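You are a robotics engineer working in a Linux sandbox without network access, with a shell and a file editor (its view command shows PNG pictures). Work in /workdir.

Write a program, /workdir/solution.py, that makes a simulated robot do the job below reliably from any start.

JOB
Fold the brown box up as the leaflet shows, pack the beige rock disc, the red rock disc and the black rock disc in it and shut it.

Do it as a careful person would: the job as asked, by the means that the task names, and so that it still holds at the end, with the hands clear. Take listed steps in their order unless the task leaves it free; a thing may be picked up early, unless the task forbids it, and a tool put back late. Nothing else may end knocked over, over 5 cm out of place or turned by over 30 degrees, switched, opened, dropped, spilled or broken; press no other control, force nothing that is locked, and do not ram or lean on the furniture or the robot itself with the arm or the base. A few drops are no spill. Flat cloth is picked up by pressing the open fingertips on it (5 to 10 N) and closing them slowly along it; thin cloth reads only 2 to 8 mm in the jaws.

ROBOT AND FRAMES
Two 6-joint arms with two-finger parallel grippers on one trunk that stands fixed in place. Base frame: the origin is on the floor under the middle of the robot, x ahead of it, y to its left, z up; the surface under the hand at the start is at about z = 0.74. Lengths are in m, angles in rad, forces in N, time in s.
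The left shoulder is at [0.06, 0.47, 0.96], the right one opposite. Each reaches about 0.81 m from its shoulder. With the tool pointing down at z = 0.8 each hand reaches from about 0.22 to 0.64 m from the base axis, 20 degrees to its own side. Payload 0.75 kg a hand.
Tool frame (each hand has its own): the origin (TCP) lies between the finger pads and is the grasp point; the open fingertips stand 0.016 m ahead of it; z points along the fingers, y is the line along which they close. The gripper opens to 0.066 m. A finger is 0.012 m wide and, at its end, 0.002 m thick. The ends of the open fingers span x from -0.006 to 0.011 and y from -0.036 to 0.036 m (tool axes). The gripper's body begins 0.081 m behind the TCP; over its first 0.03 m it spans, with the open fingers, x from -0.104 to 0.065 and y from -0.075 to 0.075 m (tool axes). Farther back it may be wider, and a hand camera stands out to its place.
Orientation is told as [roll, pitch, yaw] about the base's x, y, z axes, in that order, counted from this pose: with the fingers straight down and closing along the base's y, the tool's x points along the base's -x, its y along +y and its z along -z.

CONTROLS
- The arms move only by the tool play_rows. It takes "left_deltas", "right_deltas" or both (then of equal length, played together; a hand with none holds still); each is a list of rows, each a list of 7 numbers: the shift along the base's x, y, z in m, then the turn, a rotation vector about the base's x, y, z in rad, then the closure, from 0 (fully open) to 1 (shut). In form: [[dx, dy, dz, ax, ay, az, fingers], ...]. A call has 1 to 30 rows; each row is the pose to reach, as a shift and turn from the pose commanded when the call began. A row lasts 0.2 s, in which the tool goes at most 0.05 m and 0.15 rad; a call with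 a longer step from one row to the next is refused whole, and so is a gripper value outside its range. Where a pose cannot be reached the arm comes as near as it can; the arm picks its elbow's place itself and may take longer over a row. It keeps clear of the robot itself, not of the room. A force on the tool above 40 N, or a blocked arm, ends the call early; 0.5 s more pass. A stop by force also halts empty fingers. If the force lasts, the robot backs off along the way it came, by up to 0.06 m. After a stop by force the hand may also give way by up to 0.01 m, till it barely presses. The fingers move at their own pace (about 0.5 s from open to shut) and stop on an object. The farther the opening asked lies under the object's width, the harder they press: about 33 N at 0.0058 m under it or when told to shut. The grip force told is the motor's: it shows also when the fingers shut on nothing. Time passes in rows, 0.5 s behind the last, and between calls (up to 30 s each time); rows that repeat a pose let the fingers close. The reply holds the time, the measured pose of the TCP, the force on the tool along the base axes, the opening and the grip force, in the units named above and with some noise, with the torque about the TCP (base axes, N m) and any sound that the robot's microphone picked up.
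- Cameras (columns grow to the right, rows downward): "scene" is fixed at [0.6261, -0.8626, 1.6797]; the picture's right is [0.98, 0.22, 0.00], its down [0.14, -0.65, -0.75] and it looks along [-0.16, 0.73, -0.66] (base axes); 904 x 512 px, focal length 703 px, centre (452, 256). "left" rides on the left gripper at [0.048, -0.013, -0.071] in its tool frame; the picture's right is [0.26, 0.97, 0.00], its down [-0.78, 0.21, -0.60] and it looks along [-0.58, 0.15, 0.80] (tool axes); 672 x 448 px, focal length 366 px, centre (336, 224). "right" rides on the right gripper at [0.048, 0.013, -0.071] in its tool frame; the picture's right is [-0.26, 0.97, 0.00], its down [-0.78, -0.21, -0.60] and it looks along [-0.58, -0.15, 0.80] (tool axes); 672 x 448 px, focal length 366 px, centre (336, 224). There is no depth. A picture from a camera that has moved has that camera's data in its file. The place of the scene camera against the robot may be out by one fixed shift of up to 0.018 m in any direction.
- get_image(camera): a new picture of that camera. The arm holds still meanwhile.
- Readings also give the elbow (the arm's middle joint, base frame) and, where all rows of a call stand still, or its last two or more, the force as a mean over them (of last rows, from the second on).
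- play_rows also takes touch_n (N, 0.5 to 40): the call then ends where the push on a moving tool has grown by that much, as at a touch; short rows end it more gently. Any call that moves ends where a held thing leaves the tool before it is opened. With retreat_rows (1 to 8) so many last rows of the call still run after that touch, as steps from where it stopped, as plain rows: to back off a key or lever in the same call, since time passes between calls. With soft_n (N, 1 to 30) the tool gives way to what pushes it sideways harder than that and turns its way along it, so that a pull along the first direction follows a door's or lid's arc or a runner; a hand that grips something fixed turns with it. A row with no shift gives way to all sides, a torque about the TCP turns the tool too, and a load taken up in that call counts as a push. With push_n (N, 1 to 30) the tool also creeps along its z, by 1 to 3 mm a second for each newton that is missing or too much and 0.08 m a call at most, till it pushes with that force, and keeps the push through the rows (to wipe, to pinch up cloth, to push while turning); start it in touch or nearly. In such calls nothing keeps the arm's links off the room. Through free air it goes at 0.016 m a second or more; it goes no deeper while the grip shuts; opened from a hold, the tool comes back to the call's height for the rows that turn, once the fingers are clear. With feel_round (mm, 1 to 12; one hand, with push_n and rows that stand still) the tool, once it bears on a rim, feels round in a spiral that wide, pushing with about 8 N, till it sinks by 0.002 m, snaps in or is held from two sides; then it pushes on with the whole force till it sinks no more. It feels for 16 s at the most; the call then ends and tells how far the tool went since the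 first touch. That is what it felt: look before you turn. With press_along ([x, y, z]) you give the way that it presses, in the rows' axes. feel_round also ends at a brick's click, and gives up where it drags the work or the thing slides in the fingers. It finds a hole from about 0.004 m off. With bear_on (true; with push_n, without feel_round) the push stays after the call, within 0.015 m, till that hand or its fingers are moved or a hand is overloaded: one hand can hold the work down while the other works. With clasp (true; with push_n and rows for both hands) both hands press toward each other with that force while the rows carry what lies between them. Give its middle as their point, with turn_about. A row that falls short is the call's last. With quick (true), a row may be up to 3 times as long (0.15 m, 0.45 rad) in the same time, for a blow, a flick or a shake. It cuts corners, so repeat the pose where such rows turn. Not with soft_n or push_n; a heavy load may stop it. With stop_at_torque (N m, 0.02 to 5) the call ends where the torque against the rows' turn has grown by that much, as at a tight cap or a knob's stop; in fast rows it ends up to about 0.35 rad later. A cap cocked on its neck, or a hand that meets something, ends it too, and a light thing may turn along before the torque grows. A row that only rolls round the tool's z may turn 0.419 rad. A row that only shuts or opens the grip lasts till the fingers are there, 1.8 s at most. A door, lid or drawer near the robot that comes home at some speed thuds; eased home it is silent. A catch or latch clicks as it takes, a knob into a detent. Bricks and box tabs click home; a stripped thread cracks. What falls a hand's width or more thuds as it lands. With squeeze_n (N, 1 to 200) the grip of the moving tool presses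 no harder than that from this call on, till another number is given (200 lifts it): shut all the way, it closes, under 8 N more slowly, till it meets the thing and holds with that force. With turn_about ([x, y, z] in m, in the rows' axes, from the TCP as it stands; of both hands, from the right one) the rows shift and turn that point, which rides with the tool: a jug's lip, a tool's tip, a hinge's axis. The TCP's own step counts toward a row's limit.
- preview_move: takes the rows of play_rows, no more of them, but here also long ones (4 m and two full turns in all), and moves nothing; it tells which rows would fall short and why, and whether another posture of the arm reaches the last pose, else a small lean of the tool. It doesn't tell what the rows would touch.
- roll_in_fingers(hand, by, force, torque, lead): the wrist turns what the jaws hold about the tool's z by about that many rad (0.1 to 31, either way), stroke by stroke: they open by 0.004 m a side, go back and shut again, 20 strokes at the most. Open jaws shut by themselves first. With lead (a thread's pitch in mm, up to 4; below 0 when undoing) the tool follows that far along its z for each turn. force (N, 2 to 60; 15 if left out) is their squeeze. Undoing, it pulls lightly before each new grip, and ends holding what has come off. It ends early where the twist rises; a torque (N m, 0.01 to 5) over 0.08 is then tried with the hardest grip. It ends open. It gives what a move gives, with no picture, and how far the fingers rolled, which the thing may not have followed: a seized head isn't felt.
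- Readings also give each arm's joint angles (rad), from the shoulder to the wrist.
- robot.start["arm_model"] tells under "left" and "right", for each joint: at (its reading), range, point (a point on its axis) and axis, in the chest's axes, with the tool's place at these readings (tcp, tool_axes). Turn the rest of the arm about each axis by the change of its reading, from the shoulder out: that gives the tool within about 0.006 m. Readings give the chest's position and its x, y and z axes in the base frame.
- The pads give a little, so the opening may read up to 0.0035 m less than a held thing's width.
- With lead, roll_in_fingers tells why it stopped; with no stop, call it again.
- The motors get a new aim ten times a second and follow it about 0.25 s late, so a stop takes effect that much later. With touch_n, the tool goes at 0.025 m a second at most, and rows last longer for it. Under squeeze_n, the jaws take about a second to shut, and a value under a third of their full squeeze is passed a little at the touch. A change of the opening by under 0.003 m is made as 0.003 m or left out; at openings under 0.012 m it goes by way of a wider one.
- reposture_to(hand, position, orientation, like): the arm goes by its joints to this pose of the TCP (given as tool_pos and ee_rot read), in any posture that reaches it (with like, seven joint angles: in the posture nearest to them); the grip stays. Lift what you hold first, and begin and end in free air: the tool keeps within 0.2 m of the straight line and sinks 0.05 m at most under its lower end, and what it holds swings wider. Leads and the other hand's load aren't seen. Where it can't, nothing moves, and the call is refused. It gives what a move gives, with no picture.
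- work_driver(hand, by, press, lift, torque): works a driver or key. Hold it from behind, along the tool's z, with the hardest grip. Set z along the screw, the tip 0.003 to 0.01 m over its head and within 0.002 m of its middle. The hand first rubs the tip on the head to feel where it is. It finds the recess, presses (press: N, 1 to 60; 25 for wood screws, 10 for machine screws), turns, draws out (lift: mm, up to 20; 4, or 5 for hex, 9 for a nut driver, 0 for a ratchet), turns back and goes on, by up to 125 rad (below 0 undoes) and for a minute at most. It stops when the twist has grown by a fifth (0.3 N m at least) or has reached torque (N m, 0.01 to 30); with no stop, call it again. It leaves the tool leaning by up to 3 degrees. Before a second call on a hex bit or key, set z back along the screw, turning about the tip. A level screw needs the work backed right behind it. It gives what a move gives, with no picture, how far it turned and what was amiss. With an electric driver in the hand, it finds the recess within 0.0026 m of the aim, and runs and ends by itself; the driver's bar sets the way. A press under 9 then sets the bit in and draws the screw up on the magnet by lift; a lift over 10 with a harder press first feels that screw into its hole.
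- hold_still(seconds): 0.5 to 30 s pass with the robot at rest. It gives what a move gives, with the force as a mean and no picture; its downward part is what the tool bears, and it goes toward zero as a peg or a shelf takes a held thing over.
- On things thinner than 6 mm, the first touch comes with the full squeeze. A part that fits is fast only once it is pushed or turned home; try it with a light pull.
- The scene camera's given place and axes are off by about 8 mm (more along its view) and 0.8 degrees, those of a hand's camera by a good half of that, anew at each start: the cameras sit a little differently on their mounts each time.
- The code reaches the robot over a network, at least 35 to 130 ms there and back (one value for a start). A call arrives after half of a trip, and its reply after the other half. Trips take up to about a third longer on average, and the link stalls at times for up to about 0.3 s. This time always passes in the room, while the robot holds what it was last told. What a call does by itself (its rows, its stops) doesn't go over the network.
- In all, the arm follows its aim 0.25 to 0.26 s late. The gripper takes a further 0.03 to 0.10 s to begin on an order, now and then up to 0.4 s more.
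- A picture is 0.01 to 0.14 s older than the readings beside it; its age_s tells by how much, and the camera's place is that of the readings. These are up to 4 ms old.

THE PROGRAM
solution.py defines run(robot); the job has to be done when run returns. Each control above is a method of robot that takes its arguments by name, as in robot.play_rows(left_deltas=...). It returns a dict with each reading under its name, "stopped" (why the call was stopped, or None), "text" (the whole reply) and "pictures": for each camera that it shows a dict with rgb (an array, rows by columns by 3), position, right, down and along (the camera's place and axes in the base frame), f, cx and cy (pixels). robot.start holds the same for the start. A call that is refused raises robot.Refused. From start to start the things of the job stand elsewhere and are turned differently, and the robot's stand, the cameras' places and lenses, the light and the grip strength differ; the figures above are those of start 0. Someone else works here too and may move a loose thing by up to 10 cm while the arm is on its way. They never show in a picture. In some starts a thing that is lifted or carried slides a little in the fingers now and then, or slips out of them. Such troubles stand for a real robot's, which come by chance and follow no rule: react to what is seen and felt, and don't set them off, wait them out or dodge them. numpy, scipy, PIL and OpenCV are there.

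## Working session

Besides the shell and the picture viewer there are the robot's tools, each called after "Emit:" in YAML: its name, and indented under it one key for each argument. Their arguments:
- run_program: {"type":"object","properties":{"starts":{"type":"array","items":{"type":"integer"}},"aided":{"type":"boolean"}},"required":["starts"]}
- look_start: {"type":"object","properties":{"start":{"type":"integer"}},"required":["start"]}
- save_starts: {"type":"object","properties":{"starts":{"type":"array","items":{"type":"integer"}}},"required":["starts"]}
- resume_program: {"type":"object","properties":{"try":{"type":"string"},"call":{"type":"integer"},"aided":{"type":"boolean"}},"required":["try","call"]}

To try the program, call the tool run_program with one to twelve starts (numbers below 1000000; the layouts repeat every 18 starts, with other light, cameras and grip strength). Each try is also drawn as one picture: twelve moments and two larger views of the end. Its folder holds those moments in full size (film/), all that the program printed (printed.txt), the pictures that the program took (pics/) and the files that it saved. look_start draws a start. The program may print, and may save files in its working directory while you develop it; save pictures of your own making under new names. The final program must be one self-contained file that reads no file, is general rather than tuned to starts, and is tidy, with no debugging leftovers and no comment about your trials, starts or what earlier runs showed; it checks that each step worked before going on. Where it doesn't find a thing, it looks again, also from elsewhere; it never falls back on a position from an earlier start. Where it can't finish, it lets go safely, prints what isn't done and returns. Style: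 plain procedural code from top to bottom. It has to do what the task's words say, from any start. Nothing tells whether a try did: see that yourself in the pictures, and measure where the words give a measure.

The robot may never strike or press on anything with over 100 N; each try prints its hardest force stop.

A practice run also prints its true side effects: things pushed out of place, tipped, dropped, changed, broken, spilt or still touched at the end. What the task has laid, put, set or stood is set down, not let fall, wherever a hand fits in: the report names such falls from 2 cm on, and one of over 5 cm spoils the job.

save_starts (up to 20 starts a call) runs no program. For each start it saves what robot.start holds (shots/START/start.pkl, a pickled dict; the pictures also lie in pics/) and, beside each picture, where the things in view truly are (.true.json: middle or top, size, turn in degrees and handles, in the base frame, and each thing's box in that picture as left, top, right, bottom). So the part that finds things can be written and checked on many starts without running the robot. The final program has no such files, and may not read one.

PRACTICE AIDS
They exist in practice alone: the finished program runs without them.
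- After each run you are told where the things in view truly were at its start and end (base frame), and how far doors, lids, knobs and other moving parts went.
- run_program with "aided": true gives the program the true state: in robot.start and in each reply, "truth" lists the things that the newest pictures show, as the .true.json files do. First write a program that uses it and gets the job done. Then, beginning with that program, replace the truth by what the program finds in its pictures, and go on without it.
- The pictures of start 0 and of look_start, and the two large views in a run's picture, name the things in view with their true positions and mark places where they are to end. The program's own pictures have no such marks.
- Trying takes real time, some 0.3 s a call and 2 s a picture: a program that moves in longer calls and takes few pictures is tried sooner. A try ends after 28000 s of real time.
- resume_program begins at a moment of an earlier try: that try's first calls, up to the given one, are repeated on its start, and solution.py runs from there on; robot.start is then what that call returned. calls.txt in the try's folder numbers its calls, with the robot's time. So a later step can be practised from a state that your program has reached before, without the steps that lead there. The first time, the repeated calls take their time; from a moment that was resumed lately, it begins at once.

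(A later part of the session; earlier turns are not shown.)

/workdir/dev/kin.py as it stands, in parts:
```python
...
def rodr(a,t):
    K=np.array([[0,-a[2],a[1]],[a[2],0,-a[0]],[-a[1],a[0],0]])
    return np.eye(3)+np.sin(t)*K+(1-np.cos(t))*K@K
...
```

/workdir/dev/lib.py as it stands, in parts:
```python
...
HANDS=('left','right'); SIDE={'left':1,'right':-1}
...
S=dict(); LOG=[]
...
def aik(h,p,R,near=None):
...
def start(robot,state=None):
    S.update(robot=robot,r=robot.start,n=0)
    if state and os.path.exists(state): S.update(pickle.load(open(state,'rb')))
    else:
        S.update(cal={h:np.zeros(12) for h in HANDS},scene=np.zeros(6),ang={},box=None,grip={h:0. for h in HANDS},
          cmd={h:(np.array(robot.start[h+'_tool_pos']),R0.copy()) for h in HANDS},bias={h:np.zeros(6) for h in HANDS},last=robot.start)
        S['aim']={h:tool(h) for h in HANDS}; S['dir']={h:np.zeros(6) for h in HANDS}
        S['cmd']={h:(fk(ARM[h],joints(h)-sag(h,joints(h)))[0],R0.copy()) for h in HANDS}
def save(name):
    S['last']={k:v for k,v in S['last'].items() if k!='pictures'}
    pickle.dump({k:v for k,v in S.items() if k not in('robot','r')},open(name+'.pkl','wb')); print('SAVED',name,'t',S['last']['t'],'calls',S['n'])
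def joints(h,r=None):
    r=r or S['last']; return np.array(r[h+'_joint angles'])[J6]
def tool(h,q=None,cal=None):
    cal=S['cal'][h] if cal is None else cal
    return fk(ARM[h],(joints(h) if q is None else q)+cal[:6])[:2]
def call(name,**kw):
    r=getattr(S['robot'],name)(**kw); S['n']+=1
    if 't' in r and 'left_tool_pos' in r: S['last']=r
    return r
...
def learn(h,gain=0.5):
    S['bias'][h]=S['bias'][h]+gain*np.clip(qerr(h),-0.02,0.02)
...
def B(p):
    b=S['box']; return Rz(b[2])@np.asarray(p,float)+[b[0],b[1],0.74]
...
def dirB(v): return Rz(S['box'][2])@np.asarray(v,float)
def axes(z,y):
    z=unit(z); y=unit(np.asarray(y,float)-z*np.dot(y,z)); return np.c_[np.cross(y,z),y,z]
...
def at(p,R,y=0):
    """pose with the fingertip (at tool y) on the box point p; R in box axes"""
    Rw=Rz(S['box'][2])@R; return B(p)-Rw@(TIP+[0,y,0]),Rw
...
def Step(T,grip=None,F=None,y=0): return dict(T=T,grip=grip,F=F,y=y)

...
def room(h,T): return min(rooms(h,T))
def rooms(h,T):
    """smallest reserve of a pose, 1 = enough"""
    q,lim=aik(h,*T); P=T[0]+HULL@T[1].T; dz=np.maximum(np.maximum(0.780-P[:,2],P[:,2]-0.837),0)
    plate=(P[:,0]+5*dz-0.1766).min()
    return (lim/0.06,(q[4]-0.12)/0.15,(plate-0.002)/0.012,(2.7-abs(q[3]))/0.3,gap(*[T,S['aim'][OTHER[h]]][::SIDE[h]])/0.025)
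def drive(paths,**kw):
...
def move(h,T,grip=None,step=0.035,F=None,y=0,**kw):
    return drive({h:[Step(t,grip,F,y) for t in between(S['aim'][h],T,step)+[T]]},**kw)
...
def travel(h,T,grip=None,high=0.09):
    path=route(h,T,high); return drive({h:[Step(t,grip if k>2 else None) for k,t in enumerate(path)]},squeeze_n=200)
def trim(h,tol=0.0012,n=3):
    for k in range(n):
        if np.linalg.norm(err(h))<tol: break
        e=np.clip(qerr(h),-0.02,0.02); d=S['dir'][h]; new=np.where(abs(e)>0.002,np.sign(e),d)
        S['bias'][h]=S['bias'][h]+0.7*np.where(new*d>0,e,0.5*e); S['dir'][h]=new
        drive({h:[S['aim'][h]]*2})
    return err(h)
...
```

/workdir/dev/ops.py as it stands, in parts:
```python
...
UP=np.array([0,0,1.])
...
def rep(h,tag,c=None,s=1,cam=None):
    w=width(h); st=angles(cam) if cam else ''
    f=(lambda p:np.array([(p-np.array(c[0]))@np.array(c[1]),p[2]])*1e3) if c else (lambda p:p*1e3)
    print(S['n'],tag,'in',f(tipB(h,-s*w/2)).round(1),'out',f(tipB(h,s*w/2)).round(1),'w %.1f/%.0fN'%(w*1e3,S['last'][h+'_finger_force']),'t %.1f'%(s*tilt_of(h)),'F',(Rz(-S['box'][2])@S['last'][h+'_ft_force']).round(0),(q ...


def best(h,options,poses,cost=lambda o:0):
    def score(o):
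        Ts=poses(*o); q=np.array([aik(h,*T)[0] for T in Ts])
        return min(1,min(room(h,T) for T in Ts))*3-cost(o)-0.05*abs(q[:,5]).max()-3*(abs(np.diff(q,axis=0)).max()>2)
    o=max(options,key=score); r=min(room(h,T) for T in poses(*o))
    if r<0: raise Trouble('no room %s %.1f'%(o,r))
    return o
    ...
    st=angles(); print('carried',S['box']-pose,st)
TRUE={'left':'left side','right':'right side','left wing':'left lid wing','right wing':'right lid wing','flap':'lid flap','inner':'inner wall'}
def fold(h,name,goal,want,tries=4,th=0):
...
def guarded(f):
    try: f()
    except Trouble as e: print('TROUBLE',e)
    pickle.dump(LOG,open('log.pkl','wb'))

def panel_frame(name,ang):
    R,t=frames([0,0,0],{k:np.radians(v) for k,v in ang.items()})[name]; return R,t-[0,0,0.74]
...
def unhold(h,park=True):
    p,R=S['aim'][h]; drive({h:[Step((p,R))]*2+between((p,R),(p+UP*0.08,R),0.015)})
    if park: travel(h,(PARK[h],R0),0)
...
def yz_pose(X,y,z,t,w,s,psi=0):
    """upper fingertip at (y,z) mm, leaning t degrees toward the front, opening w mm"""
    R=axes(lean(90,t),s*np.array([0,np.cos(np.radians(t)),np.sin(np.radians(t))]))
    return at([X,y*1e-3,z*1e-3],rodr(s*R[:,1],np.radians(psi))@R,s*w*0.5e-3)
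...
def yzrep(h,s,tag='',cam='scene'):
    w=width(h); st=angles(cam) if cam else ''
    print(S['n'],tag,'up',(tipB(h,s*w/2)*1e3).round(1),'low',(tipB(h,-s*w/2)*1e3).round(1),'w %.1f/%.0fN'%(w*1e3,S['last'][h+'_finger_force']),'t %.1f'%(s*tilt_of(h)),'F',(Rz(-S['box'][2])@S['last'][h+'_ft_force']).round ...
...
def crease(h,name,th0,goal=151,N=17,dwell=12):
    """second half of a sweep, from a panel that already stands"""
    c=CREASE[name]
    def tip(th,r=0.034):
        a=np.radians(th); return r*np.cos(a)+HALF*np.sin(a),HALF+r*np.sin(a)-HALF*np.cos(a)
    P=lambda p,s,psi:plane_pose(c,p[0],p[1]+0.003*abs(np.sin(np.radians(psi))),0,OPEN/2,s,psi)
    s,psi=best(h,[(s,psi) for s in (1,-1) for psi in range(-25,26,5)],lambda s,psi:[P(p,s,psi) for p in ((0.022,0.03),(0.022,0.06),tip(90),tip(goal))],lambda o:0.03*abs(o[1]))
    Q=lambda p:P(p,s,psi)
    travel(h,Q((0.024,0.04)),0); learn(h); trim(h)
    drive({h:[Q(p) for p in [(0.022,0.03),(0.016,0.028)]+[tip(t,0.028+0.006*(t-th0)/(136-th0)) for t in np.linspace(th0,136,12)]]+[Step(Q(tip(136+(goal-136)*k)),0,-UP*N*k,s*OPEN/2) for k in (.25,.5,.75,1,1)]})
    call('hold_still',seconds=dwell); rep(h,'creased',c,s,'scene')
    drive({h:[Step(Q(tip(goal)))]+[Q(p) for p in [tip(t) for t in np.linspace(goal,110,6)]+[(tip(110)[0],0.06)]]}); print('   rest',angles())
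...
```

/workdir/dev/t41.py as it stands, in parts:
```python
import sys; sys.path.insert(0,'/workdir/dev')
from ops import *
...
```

```bash
cd /workdir && cat >> dev/ops.py <<'E'
def tipped(T,tilt):
    Q=rodr(dirB([1,0,0]),np.radians(tilt)); o=B([0,-0.0628,0]); return o+Q@(T[0]-o),Q@T[1]
def on(name,ang,p,z,y,off=0,tilt=0,axes_of=None):
    """fingertip (tool offset off) on the point p (mm) of a panel; z, y: the tool's axes in the panel's"""
    R,t=panel_frame(name,ang); return tipped(at(R@np.array(p)*1e-3+t,axes(R@z,R@y),off),tilt)
def lidang(): return {'back':S['true'].get('back wall',0),'lid':S['true'].get('lid',0)}
def blend(keys,steps):
    keys=np.array(keys,float); out=[keys[0]]
    for a,b in zip(keys[:-1],keys[1:]):
        n=int(np.ceil((abs(b-a)/steps).max()-1e-9)) or 1; out+=[a+(b-a)*k/n for k in range(1,n+1)]
    return out
def wing_pose(side,s,l,back,lid,th,up=0,tilt=0):
    sx=1 if side=='right' else -1; name=side+' wing'; z=np.array([-sx*np.sin(np.radians(l)),-np.cos(np.radians(l)),0])
    return on(name,{'back':back,'lid':lid,name:th},np.array([sx*109,183,0])-z*up,z,[0,0,s],0,tilt)
def wing_roll(h,side,s,l,a,work,goal):
    G=lambda *k,**kw:wing_pose(side,s,l,*k,**kw); rest=0.55*(goal-11)
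    drive({h:[Step(G(*k),1) for k in blend([(*a,0),(*work,20),(*work,goal),(*work,goal)],[4,4,7])]}); call('hold_still',seconds=3); rep(h,side+' wing',cam='scene')
    drive({h:[Step(G(*k),1) for k in blend([(*work,goal),(*a,rest),(*a,rest)],[4,4,8])]})
    drive({h:[Step(G(*a,rest),0.65)]*3+[G(*a,rest,up=u) for u in (10,25,45,70,90)]}); print('   rest',angles())
def wing(h,side,goal=135,l=25):
    a=lidang(); a=(a['back'],a['lid']); G=lambda s,l,th=0,up=0:wing_pose(side,s,l,*a,th,up)
    s,l=best(h,[(s,l) for s in (1,-1) for l in (l,)],lambda s,l:[G(s,l,0,50)]+[G(s,l,t) for t in np.linspace(0,goal,6)]+[G(s,l,65,90)])
    travel(h,G(s,l,0,45),0.4,0.25); learn(h); move(h,G(s,l),step=0.012); trim(h); drive({h:[Step(G(s,l),1)]*4},squeeze_n=25)
    wing_roll(h,side,s,l,a,a,goal)
def wing_tuck(h,side,goal=166,th0=65,dwell=2):
    sx=1 if side=='right' else -1; a=lidang(); g=np.radians(180-goal); w1=2.6+31*np.tan(g)
    P=lambda v,ni,no,s,psi,up=0:on('lid',a,[sx*(92.6+v),182+up,(ni+no)/2],[sx*np.sin(np.radians(psi)),-np.cos(np.radians(psi)),0],[0,0,s])
    way=[(20+34*np.cos(np.radians(th0-5)),19,-14),(2,21,-13),(-7,22,-7),(-14,21,-3),(-21,15,-1.3),(-25,w1-1.3,-1.3)]
    back=[(-25,12,-2),(-26,20,-3),(-28,30,-5),(-30,42,-10)]
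    s,psi=best(h,[(s,psi) for s in (1,-1) for psi in (-10,-5,0,5,10)],lambda s,psi:[P(*p,s,psi,u) for p in (way[0],way[-1],back[-1]) for u in (0,85)],lambda o:0.03*abs(o[1]))
    row=lambda p,up=0:Step(P(*p,s,psi,up),1-(p[1]-p[2])/66)
    travel(h,row(way[0],40)['T'],row(way[0])['grip'],0.25); learn(h); trim(h)
    drive({h:[row(way[0],u) for u in (25,10)]+[row(p) for p in blend(way+way[-1:]*dwell,5)]}); rep(h,side+' wing tuck s%d psi%d w%.1f'%(s,psi,w1),cam='scene')
    drive({h:[row(p) for p in back]+[row(back[-1],u) for u in (0,15,35,60,85)]}); print('   rest',angles())
E
cat > solution.py <<'E'
import sys; sys.path.insert(0,'/workdir/dev')
from ops import *
X=0.022; PSI=27
def job():
    h='right'; Y=lambda y,z,w:yz_pose(X,y,z,0,w,1,PSI)
    drive({h:[Step(Y(-42,z,33),0.5) for z in (8,8,20,35,50,60)]},squeeze_n=200); unhold('left'); print(angles())
    drive({h:[Step(Y(-57,56,0),1)]*4}); trim(h)
    drive({h:[Y(-57,z,0) for z in (52,48,46)]+[Step(Y(-57,46,0),1,-UP*k) for k in (5,10,15,15)]}); yzrep(h,1,'rim')
    drive({h:[Y(-57,z,0) for z in (46,52,58)]+[Step(Y(-44,58,28),1-28/66)]*3+[Y(-44,z,28) for z in (45,32,20,12,12)]}); trim(h)
    G=Y(-53.5,12,9.3); drive({h:[Step(G,1)]*4},squeeze_n=25); yzrep(h,1,'gripped'); save('gripped')
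    G=tool(h); drive({h:[tipped(G,t) for t in [*np.linspace(0,45,12),45]]}); b0=S['box'].copy(); print(angles()); S['box']=b0
    side='left'; l=25; W=lambda s,*k,**kw:wing_pose(side,s,l,*k,**kw)
    (s,)=best('left',[(1,),(-1,)],lambda s:[W(s,0,0,0,45,45),W(s,0,0,0,0,45),W(s,45,0,0),W(s,91,0,0),W(s,38,67,0),W(s,45,30,60),W(s,45,30,135),W(s,45,30,65,90)])
    travel('left',W(s,0,0,0,45,45),0.3,0.25); learn('left'); move('left',W(s,0,0,0,0,45),step=0.012); trim('left'); drive({'left':[Step(W(s,0,0,0,0,45),1)]*4},squeeze_n=25); rep('left','wing s%d'%s,cam='left'); S['box']=b0
    ts=[*np.linspace(45,0,16),0]
    drive({h:[tipped(G,t) for t in ts]+[Step(G,None,-UP*k) for k in (5,10)],'left':[W(s,45-t,0,0,0,t) for t in ts]}); rep('left','lowered',cam='scene')
    drive({'left':[W(s,*k,0) for k in blend([(45,0),(91,0),(91,0)],5)]}); call('hold_still',seconds=6); rep('left','back up',cam='scene')
    drive({'left':[W(s,*k,0) for k in blend([(91,0),(40,65),(40,65)],5)]}); call('hold_still',seconds=4); rep('left','lid bent',cam='scene')
    drive({'left':[W(s,*k,0) for k in blend([(40,65),(45,30)],5)]}); wing_roll('left',side,s,l,(45,30),(45,30),135); save('wing1')
    wing('left','right'); save('wing2')
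    for side in ('left','right'): wing_tuck('left',side,166,S['true'][side+' lid wing'])
    save('wings')
def run(robot):
    start(robot,'/workdir/runs/066_start17/rolled.pkl'); guarded(job)
E
cat > dev/dry.py <<'E'
"""runs solution.job against a stand-in robot that follows its commands exactly"""
import sys,pickle; sys.path[:0]=['/workdir/dev','/workdir']
import ops,lib; from ops import *
import solution
class Dry:
    def __init__(s): s.start=None; s.t=0
    def reply(s):
        r=dict(S['last']); r.update(stopped=None,text='',t=s.t)
        for h in HANDS:
            q=aik(h,*S['aim'][h])[0]-S['cal'][h][:6]; r[h+'_joint angles']=list(np.insert(q,2,0)); r[h+'_ft_force']=[0,0,20]
        return r
    def play_rows(s,**k):
        s.t+=0.2*len(k.get('left_deltas') or k['right_deltas'])+0.5
        m=min(room(h,S['aim'][h]) for h in HANDS if h+'_deltas' in k)
        if m<0.6: print('   low room',S['n'],{h:np.round(rooms(h,S['aim'][h]),1) for h in HANDS if h+'_deltas' in k})
        return s.reply()
    def hold_still(s,seconds): s.t+=seconds; return s.reply()
    def reposture_to(s,**k): return s.reply()
fake=eval(sys.argv[1]) if len(sys.argv)>1 else {}
def angles(cam=None): S['true'].update(fake); return ''
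ops.angles=solution.angles=angles; ops.save=solution.save=lambda n:print('SAVE',n,S['last']['t']); solution.guarded=lambda f:f()
solution.run(Dry())
E
python3 dev/dry.py "{'back wall':45,'lid':30,'left lid wing':65,'right lid wing':65}" 2>&1 | cut -c1-200
```

```text
  >> None ['']
  >> None ['']
  >> None ['']

  >> None ['']
  >> None ['']
271 rim up [ 22.  -52.4  46. ] low [ 22.  -61.6  46. ] w 9.2/5N t 0.0 F [ 0.  0. 20.] 
  >> None ['']
  >> None ['']
273 gripped up [ 22.  -53.5  12. ] low [ 22.  -62.7  12. ] w 9.2/5N t 0.0 F [ 0.  0. 20.] 
SAVE gripped 14.900000000000002
  >> None ['']

  >> None ['']
  >> None ['']
  >> None ['']
  >> None ['']
278 wing s1 in [-109.   124.2  160.7] out [-109.    96.   188.8] w 39.8/0N t 45.0 F [ 0.  0. 20.] [0. 0. 0. 0. 0. 0.] 
  >> None ['']
279 lowered in [-109.   161.5   73.1] out [-109.   133.3  101.3] w 39.8/0N t 45.0 F [ 0.  0. 20.] [0. 0. 0. 0. 0. 0.] 
Traceback (most recent call last):
  File "/workdir/dev/dry.py", line 22, in <module>
    solution.run(Dry())
    ~~~~~~~~~~~~^^^^^^^
  File "/workdir/solution.py", line 24, in run
    start(robot,'/workdir/runs/066_start17/rolled.pkl'); guarded(job)
                                                         ~~~~~~~^^^^^
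  File "/workdir/dev/dry.py", line 21, in <lambda>
    ops.angles=solution.angles=angles; ops.save=solution.save=lambda n:print('SAVE',n,S['last']['t']); solution.guarded=lambda f:f()
                                                                                                                                 ~^^
  File "/workdir/solution.py", line 17, in job
    drive({'left':[W(s,*k,0) for k in blend([(45,0),(91,0),(91,0)],5)]}); call('hold_still',seconds=6); rep('left','back up',cam='scene')
    ~~~~~^^^^^^^^^^^^^^^^^^^^^^^^^^^^^^^^^^^^^^^^^^^^^^^^^^^^^^^^^^^^^^^
  File "/workdir/dev/lib.py", line 219, in drive
    if lim<0 or abs(q-qn[h]).max()>1.2: raise Trouble('out of reach %s %s %s %s'%(h,s['T'][0],q,qn[h]))
                                        ^^^^^^^^^^^^^^^^^^^^^^^^^^^^^^^^^^^^^^^^^^^^^^^^^^^^^^^^^^^^^^^
lib.Trouble: out of reach left [0.2893 0.2117 0.8747] [ 0.8219 -0.0572  2.3992  0.117   0.3456 -3.0035] [ 0.7255 -0.0553  2.4187  0.4637  0.3486  2.8991]
```

```bash
cd /workdir; ls; wc -l dev/*.py solution.py; cat dev/lib.py
```

```text
dev
last.sh
pics
runs
shots
solution.py
start0
v
  116 dev/boxm.py
   22 dev/dry.py
   33 dev/kin.py
  275 dev/lib.py
  273 dev/ops.py
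   17 dev/rect.py
   14 dev/t1.py
   26 dev/t2.py
   19 dev/t20.py
   22 dev/t21.py
   34 dev/t3.py
   25 dev/t30.py
   14 dev/t31.py
   10 dev/t32.py
   23 dev/t4.py
   10 dev/t40.py
   14 dev/t41.py
   31 dev/t5.py
    5 dev/t6.py
   24 dev/t7.py
   22 dev/t8.py
    7 dev/t9.py
   24 solution.py
 1060 total
import pickle, os, re
from boxm import *
from scipy.optimize import least_squares
np.set_printoptions(precision=4,suppress=True,linewidth=200)
HANDS=('left','right'); SIDE={'left':1,'right':-1}
TIP=np.array([0.003,0,0.016]); OPEN=0.066
FRIC=np.array([2,13.5,5.5,2.5,2.5,2])*1e-3
GIVE=np.array([0,3,1.8,12,6,70])*1e-3
def sag(h,q):
    p,R,P,A=fk(ARM[h],q); t=np.zeros(6)
    for j,m,c in [(1,0.79,P[1]*0.3+P[2]*0.7),(2,0.32,P[2]*.45+P[3]*.55),(3,0.41,P[3]*.5+P[4]*.5),(4,0.115,P[4]+R[:,2]*0.047),(5,0.6,P[4]+R[:,2]*0.11-R[:,0]*0.01)]:
        t[:j+1]+=(np.cross(c-P[:j+1],[0,0,-9.81*m])*A[:j+1]).sum(1)
    return t*GIVE
S=dict(); LOG=[]
def Rx(a): return rodr([1,0,0],a)
def Ry(a): return rodr([0,1,0],a)
def Rz(a): return rodr([0,0,1],a)
def wrap(a): return (a+np.pi)%(2*np.pi)-np.pi
def aik(h,p,R,near=None):
    s=SIDE[h]; w=p-0.1998*R[:,2]-[0.06,0.47*s,0.96]; L1,L2,b=0.30586,0.2999,np.arctan2(0.0596,0.3)
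    az=np.arctan2(w[1],w[0]); r=np.hypot(w[0],w[1]); d=np.linalg.norm(w); dd=np.clip(d,0.05,L1+L2-1e-4)
    q2=np.pi/2-np.arctan2(w[2],r)-np.arccos((L1**2+dd**2-L2**2)/(2*L1*dd))-b
    q3=np.pi-np.arccos((L1**2+L2**2-dd**2)/(2*L1*L2))+b
    M=(Rz(az)@Ry(q2+q3-np.pi/2)).T@R@ARM[h]['R'].T
    q5=np.arccos(np.clip(M[0,0],-1,1)); a4=np.arctan2(M[1,0],-M[2,0]); a6=np.arctan2(M[0,1],M[0,2])
    q=np.array([-s*az,q2,q3,-s*a4,q5,-s*a6]); alt=np.r_[q[:3],wrap(q[3]+np.pi),-q5,wrap(q[5]+np.pi)]
    if near is not None and np.abs(alt-near).sum()<np.abs(q-near).sum(): q=alt
    rg=ARM[h]['rng']
    return q,min((q-rg[:,0]).min(),(rg[:,1]-q).min(),(L1+L2-d)*10)
def start(robot,state=None):
    S.update(robot=robot,r=robot.start,n=0)
    if state and os.path.exists(state): S.update(pickle.load(open(state,'rb')))
    else:
        S.update(cal={h:np.zeros(12) for h in HANDS},scene=np.zeros(6),ang={},box=None,grip={h:0. for h in HANDS},
          cmd={h:(np.array(robot.start[h+'_tool_pos']),R0.copy()) for h in HANDS},bias={h:np.zeros(6) for h in HANDS},last=robot.start)
        S['aim']={h:tool(h) for h in HANDS}; S['dir']={h:np.zeros(6) for h in HANDS}
        S['cmd']={h:(fk(ARM[h],joints(h)-sag(h,joints(h)))[0],R0.copy()) for h in HANDS}
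def save(name):
    S['last']={k:v for k,v in S['last'].items() if k!='pictures'}
    pickle.dump({k:v for k,v in S.items() if k not in('robot','r')},open(name+'.pkl','wb')); print('SAVED',name,'t',S['last']['t'],'calls',S['n'])
def joints(h,r=None):
    r=r or S['last']; return np.array(r[h+'_joint angles'])[J6]
def tool(h,q=None,cal=None):
    cal=S['cal'][h] if cal is None else cal
    return fk(ARM[h],(joints(h) if q is None else q)+cal[:6])[:2]
def call(name,**kw):
    r=getattr(S['robot'],name)(**kw); S['n']+=1
    if 't' in r and 'left_tool_pos' in r: S['last']=r
    return r
def picture(c):
    r=call('get_image',camera=c); pic=r['pictures'][c]; pic['name']=c; pic['truth']=r.get('truth')
    if c!='scene':
        pic['q']=joints(c); p,R,_,_=fk(ARM[c],pic['q']); c0=camof(pic); pic['mount']=(R.T@(c0[0]-p),R.T@c0[1])
    return pic
def camera(pic,cal=None):
    c=pic['name']
    if c=='scene':
        x=S['scene'] if cal is None else cal; c0=camof(pic); return c0[0]+x[:3],expm(x[3:])@c0[1]
    x=S['cal'][c] if cal is None else cal; p,R=tool(c,pic['q'],x)
    return p+R@(pic['mount'][0]+x[6:9]),R@expm(x[9:12])@pic['mount'][1]
# ---- motion
def between(a,b,step,turn=0.09):
    d=b[0]-a[0]; w=logm(b[1]@a[1].T); n=int(max(1,np.ceil(np.linalg.norm(d)/step),np.ceil(np.linalg.norm(w)/turn)))
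    return [(a[0]+d*k/n,expm(w*k/n)@a[1]) for k in range(1,n+1)]
def play(paths,grips=None,ff=1.0,**kw):
    """paths: hand -> list of true TCP poses, one for each row"""
    n=max(len(p) for p in paths.values()); plan={}
    for h,path in paths.items():
        path=list(path)+[path[-1]]*(n-len(path)); q0=aik(h,*S['aim'][h],joints(h))[0]; out=[]
        g=(grips or {}).get(h,S['grip'][h]); g=[g]*n if np.isscalar(g) else list(g)+[g[-1]]*(n-len(g))
        for T,gk in zip(path,g):
            q,room=aik(h,*T,q0)
            if room<0: print('!! out of reach',h,T[0],q,room)
            S['dir'][h]=np.clip(S['dir'][h]+(q-q0)/0.003,-1,1); q0=q
            out.append((fk(ARM[h],q-S['cal'][h][:6]-sag(h,q)+S['bias'][h]+ff*FRIC*S['dir'][h])[:2],gk,T))
        plan[h]=out
    for i in range(0,n,30):
        rows={}
        for h,out in plan.items():
            p0,Ra=S['cmd'][h]; rows[h+'_deltas']=[[*map(float,C[0]-p0),*map(float,logm(C[1]@Ra.T)),float(g)] for C,g,_ in out[i:i+30]]
        r=call('play_rows',**rows,**kw)
        for h,out in plan.items(): S['cmd'][h],S['grip'][h],S['aim'][h]=out[:i+30][-1]
        if not r['stopped']:
            for h in HANDS: LOG.append((h,aik(h,*S['cmd'][h],joints(h))[0],joints(h),np.r_[r[h+'_ft_force'],r[h+'_torque']],S['dir'][h].copy(),S.get('tag',''),np.array(r[h+'_tool_pos'])))
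        extra=[l for l in r['text'].split('\n') if not l.startswith(('t:','left_','right_','chest','left joints','right joints','stops so far','stopped in'))]
        if r['stopped'] or extra: print('  >>',r['stopped'],extra)
        if r['stopped']:
            for h in plan: S['cmd'][h]=fk(ARM[h],joints(h))[:2]; S['aim'][h]=tool(h)
            break
    return r
def go(h,T,grip=None,step=0.035,**kw):
    path=between(S['aim'][h],T,step)
    return play({h:path+[T]*1},None if grip is None else {h:grip},**kw)
def err(h):
    p,R=tool(h); return p-S['aim'][h][0]
def qerr(h): return aik(h,*S['aim'][h],joints(h))[0]-S['cal'][h][:6]-joints(h)
def learn(h,gain=0.5):
    S['bias'][h]=S['bias'][h]+gain*np.clip(qerr(h),-0.02,0.02)
def settle(h,tol=0.0012,n=3):
    for k in range(n):
        if np.linalg.norm(err(h))<tol: break
        e=qerr(h); d=S['dir'][h]; new=np.where(abs(e)>0.002,np.sign(e),d)
        S['bias'][h]=S['bias'][h]+0.7*np.where(new*d>0,e,0.5*e); S['dir'][h]=new
        play({h:[S['aim'][h]]*2})
    return err(h)
# ---- box frame
def B(p):
    b=S['box']; return Rz(b[2])@np.asarray(p,float)+[b[0],b[1],0.74]
def toB(p):
    b=S['box']; return Rz(-b[2])@(p-[b[0],b[1],0.74])
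def dirB(v): return Rz(S['box'][2])@np.asarray(v,float)
def axes(z,y):
    z=unit(z); y=unit(np.asarray(y,float)-z*np.dot(y,z)); return np.c_[np.cross(y,z),y,z]
def lean(az,tilt):
    a,t=np.radians([az,tilt]); return np.array([np.cos(a)*np.sin(t),np.sin(a)*np.sin(t),-np.cos(t)])
def hdir(az): a=np.radians(az); return np.array([np.cos(a),np.sin(a),0])
def at(p,R,y=0):
    """pose with the fingertip (at tool y) on the box point p; R in box axes"""
    Rw=Rz(S['box'][2])@R; return B(p)-Rw@(TIP+[0,y,0]),Rw
def tipB(h,y=0):
    p,R=tool(h); return toB(p+R@(TIP+[0,y,0]))
def true_state(pic,show=True):
    out={}
    for t in pic['truth'] or []:
        if 'now' in t: out[t['name'][10:]]=t['now']
        if t['name']=='brown box': out['box']=t['centre']+[t['yaw'],t['tilt']]
    if show: print('   truth',{k:v for k,v in out.items() if k=='box' or abs(v)>0.5})
    return out
# ---- calibration
def calibrate(pics):
    F=frames(S['box'],{}); obs=[]; b0=np.array(S['box'])
    for pic in pics:
        cam,O,res,H=pnp(pic,coarse(pic,camera(pic),F),F)
        if H is None or len(O)<60 or np.median(abs(res))>0.5: print('bad view',pic['name'],len(O)); continue
        C=np.linalg.inv(H)*1.0+np.diag([0.0004**2]*3+[0.0015**2]*3)
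        obs.append((pic,cam,np.linalg.cholesky(np.linalg.inv(C)).T))
    sig=np.r_[[0.03,0.015,0.02,0.05,0.03,0.04,.004,.004,.004,.007,.007,.002]*2,[.02]*3,[.015]*3,1,1,1]
    def res(x):
        Q=Rz(x[32]); o=np.r_[b0[:2],0]; out=[]
        for pic,cam,W in obs:
            c=camera(pic,{'left':x[:12],'right':x[12:24],'scene':x[24:30]}[pic['name']])
            out.append(W@np.r_[Q.T@(c[0]-o-[x[30],x[31],0])+o-cam[0],logm(Q.T@c[1]@cam[1].T)])
        return np.r_[np.concatenate(out),x/sig]
    x=least_squares(res,np.zeros(33),loss='soft_l1',f_scale=2,x_scale=sig).x
    S['cal']={'left':x[:12],'right':x[12:24]}; S['scene']=x[24:30]; S['box']=b0+x[30:]
    print('calibrated',len(obs),'rms',np.sqrt(np.mean(res(x)[:-33]**2)),'box',S['box'][:2],np.degrees(S['box'][2]))
    for h in HANDS: S['aim'][h]=fk(ARM[h],aik(h,*S['aim'][h],joints(h))[0]+S['cal'][h][:6])[:2]; print(h,np.degrees(x[:6] if h=='left' else x[12:18]))
PARK={'left':np.array([0.33,0.36,1.05]),'right':np.array([0.35,-0.36,1.05])}
def path_ok(h,a,b,q):
    for T in between(a,b,0.03):
        q,room=aik(h,*T,q)
        if room<0.08 or q[4]<0.25: return None
    return q
def survey(nv=8):
    play({h:between(S['aim'][h],(PARK[h],R0),0.035) for h in HANDS})
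    pics=[picture('scene')]; b=true_state(pics[0])['box']; S['box']=np.array([b[0],b[1],np.radians(b[3])])
    rng=np.random.default_rng(1); c=B([0,0,0]); Y=dirB([0,1,0])
    for h in HANDS:
        n=0; s=SIDE[h]; cam=np.array([0.048,-0.013*s,-0.071]); look=unit(unit([-0.577,0.153*s,0.802])-0.2*np.array([-.776,.205*s,-.596]))
        while n<nv:
            R=Rz(rng.uniform(-1.2,1.2)+(0.2 if s>0 else 0.9))@rpy([rng.uniform(-.6,.6),rng.uniform(-.4,.7),0])
            p=c+Y*rng.uniform(0,0.1)-R@look*rng.uniform(0.2,0.32)-R@cam
            if p[2]<0.82 or p[0]<0.25 or (p-R[:,2]*0.12)[0]<0.28 or (p-c)@Y>0.15 or (p-R[:,2]*0.15-c)@Y>0.15: continue
            if path_ok(h,S['aim'][h],(p,R),joints(h)) is None: continue
            go(h,(p,R)); e0=err(h); pics.append(picture(h)); n+=1
            print(h,'err',e0*1e3,S['bias'][h]*1e3); learn(h,0.35)
        go(h,(PARK[h],R0))
    calibrate(pics)
def truebox(pic):
    """box pose from truth pivots (finer than the rounded yaw)"""
    T={t['name']:t for t in pic['truth']}; A=[];Bv=[]
    for n,p in (('brown box',(0,0)),('brown box right side',(.0965,0)),('brown box left side',(-.0965,0)),('brown box front wall',(0,-.0615)),('brown box back wall',(0,.0615))):
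        if n in T: A.append(p); Bv.append(T[n].get('pivot',T[n]['centre'])[:2])
    A=np.array(A);Bv=np.array(Bv); a=A-A.mean(0); b=Bv-Bv.mean(0)
    y=np.arctan2((a[:,0]*b[:,1]-a[:,1]*b[:,0]).sum(),(a*b).sum()) if len(A)>2 else np.radians(T['brown box']['yaw'])
    return np.r_[Bv.mean(0)-Rz(y)[:2,:2]@A.mean(0),y]
def show(h,tag='',cam='scene',y=0,upd=False):
    st=''
    if cam:
        pic=picture(cam); st=true_state(pic,False); st={k:v for k,v in st.items() if k=='box' or abs(v)>0.5}
        if upd: S['box']=truebox(pic)+S.get('boxoff',0)
    print(S['n'],tag,h[0],'tip',np.round(tipB(h,y)*1e3,1),'err',np.round(Rz(-S['box'][2])@err(h)*1e3,1),'F',np.round(Rz(-S['box'][2])@S['last'][h+'_ft_force'],1),st)
    return st
# ---- motion, second version: rows carry a grip and a force
STIFF=np.array([57,265,227,50,55,25.])
TH=0.0026
def Step(T,grip=None,F=None,y=0): return dict(T=T,grip=grip,F=F,y=y)

class Trouble(Exception): pass
def _hull():
    pts=[(sx*(0.008+0.022*k),sy*(0.021+0.029*k),0.095*k) for k in np.linspace(0,1,9) for sx in (1,-1) for sy in (1,-1)]
    pts+=[(sx*0.018,y,d) for d in (0.092,0.116) for sx in (1,-1) for y in (-0.072,-0.036,0,0.036,0.072)]
    pts+=[(-0.103,y,d) for y in (-0.024,0.024) for d in (0.124,0.15)]+[(0.054,y,d) for y in (-0.02,0.02) for d in (0.094,0.12)]
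    P=np.array(pts); return np.c_[P[:,:2],0.016-P[:,2]]
HULL=_hull()
BALLS=np.array([(0,s*.033,0.003,0.004) for s in (1,-1)]+[(0,s*.036,.03,.013) for s in (1,-1)]+[(x,s*.04,.062,.015) for s in (1,-1) for x in (-.013,.013)]
  +[(x,y,.11,.018) for x in (-.012,.012) for y in (-.06,-.02,.02,.06)]+[(-.085,0,.135,.036),(-.05,0,.15,.025),(.05,0,.10,.022),(0,0,.15,.036),(0,0,.18,.04),(0,0,.216,.045)])
def balls(h,T):
    q=aik(h,*T)[0]; P=fk(ARM[h],q)[2]; k=np.array([[.25],[.5],[.75],[1]])
    return np.vstack([T[0]+np.c_[BALLS[:,:2],0.016-BALLS[:,2]]@T[1].T,P[4]+(P[2]-P[4])*k]),np.r_[BALLS[:,3],[0.04]*4]
def gap(TL,TR):
    (a,ra),(b,rb)=balls('left',TL),balls('right',TR)
    return (np.linalg.norm(a[:,None]-b,axis=2)-ra[:,None]-rb).min()
OTHER={'left':'right','right':'left'}
def room(h,T): return min(rooms(h,T))
def rooms(h,T):
    """smallest reserve of a pose, 1 = enough"""
    q,lim=aik(h,*T); P=T[0]+HULL@T[1].T; dz=np.maximum(np.maximum(0.780-P[:,2],P[:,2]-0.837),0)
    plate=(P[:,0]+5*dz-0.1766).min()
    return (lim/0.06,(q[4]-0.12)/0.15,(plate-0.002)/0.012,(2.7-abs(q[3]))/0.3,gap(*[T,S['aim'][OTHER[h]]][::SIDE[h]])/0.025)
def drive(paths,**kw):
    n=max(len(p) for p in paths.values()); plan={h:[] for h in paths}; prev={h:S['cmd'][h] for h in paths}
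    S.setdefault('spring',{}); S.setdefault('lost',set()); g=dict(S['grip']); qn={h:aik(h,*S['aim'][h])[0] for h in paths}
    for k in range(n):
        C={}
        for h,path in paths.items():
            s=path[min(k,len(path)-1)]; s=s if isinstance(s,dict) else Step(s)
            q,lim=aik(h,*s['T'])
            if lim<0 or abs(q-qn[h]).max()>1.2: raise Trouble('out of reach %s %s %s %s'%(h,s['T'][0],q,qn[h]))
            qs=q.copy()
            if s['F'] is not None:
                p,R,P,A=fk(ARM[h],q); qs+=jac(p+R@(TIP+[0,s['y'],0]),P,A)[:3].T@s['F']/STIFF
            S['dir'][h]=np.clip(S['dir'][h]+(qs-S['spring'].get(h,qn[h]))/0.003,-1,1); S['spring'][h]=qs; qn[h]=q
            C[h]=fk(ARM[h],qs-S['cal'][h][:6]-sag(h,q)+S['bias'][h]+FRIC*S['dir'][h])[:2]
            if s['grip'] is not None: g[h]=s['grip']
            S['aim'][h]=s['T']
        m=max(len(between(prev[h],C[h],0.048,0.145)) for h in paths)
        for h in paths:
            d=C[h][0]-prev[h][0]; w=logm(C[h][1]@prev[h][1].T)
            plan[h]+=[((prev[h][0]+d*i/m,expm(w*i/m)@prev[h][1]),g[h]) for i in range(1,m+1)]; prev[h]=C[h]
    n=len(next(iter(plan.values()))); i=0
    while i<n:
        rows={}
        for h,out in plan.items():
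            p0,Ra=S['cmd'][h]; rows[h+'_deltas']=[[*map(float,C[0]-p0),*map(float,logm(C[1]@Ra.T)),float(np.clip(gk,0,1))] for C,gk in out[i:i+30]]
        r=call('play_rows',**rows,**kw)
        for h,out in plan.items():
            S['cmd'][h],S['grip'][h]=out[i:i+30][-1]
            if not r['stopped']: LOG.append((h,aik(h,*S['cmd'][h],joints(h))[0],joints(h),np.r_[r[h+'_ft_force'],r[h+'_torque']],S['dir'][h].copy()))
        extra=[l for l in r['text'].split('\n') if not l.startswith(('t:','left_','right_','chest','left joints','right joints','stops so far','stopped in'))]
        if r['stopped'] or extra: print('  >>',r['stopped'],extra)
        if r['stopped']:
            for h in plan: S['cmd'][h]=fk(ARM[h],joints(h)-sag(h,joints(h)))[:2]; S['lost'].add(h)
            if 'left the tool' in r['stopped']:
                i=min(i+int(re.search(r'row (\d+)',r['stopped']).group(1)),n-1); m=max(len(between(S['cmd'][h],plan[h][i][0],0.04,0.12)) for h in plan)
                for h,out in plan.items():
                    a=S['cmd'][h]; C,gk=out[i]; d=C[0]-a[0]; w=logm(C[1]@a[1].T)
                    plan[h]=[((a[0]+d*k/m,expm(w*k/m)@a[1]),gk) for k in range(1,m+1)]+out[i+1:]
                n=len(plan[h]); i=0; continue
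            for h in plan: S['aim'][h]=tool(h); S['spring'].pop(h)
        if r['stopped'] or 'out of reach' in r['text'] or min(joints(h)[4] for h in plan)<0: raise Trouble('stopped')
        i+=30
    return r
def move(h,T,grip=None,step=0.035,F=None,y=0,**kw):
    return drive({h:[Step(t,grip,F,y) for t in between(S['aim'][h],T,step)+[T]]},**kw)
def route(h,T,high):
    a=S['aim'][h]; up=lambda T:(np.r_[T[0][:2],max(T[0][2],0.74+high)],T[1]); A,Z=up(a),up(T)
    qa,qz=aik(h,*A)[0],aik(h,*Z)[0]; n=int(max(np.linalg.norm(Z[0]-A[0])/0.04,abs(qz-qa).max()/0.14))+1; mid=[]
    for k in np.linspace(0,1,n+1)[1:-1]:
        p,R=fk(ARM[h],qa+(qz-qa)*k)[:2]; mid.append((np.r_[p[:2],max(p[2],A[0][2]+(Z[0][2]-A[0][2])*k)],R))
    return between(a,A,0.03)+mid+[Z]+between(Z,T,0.025)+[T]
def travel(h,T,grip=None,high=0.09):
    path=route(h,T,high); return drive({h:[Step(t,grip if k>2 else None) for k,t in enumerate(path)]},squeeze_n=200)
def trim(h,tol=0.0012,n=3):
    for k in range(n):
        if np.linalg.norm(err(h))<tol: break
        e=np.clip(qerr(h),-0.02,0.02); d=S['dir'][h]; new=np.where(abs(e)>0.002,np.sign(e),d)
        S['bias'][h]=S['bias'][h]+0.7*np.where(new*d>0,e,0.5*e); S['dir'][h]=new
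        drive({h:[S['aim'][h]]*2})
    return err(h)
def sync(h):
    p,R=S['cmd'][h]; call('reposture_to',hand=h,position=list(map(float,p)),orientation=list(map(float,Rot.from_matrix(R@R0.T).as_euler('xyz'))))
def width(h): return S['last'][h+'_grip_width']
def tilt_of(h):
    y=tool(h)[1][:,1]; return np.degrees(np.arcsin(y[2]))
```

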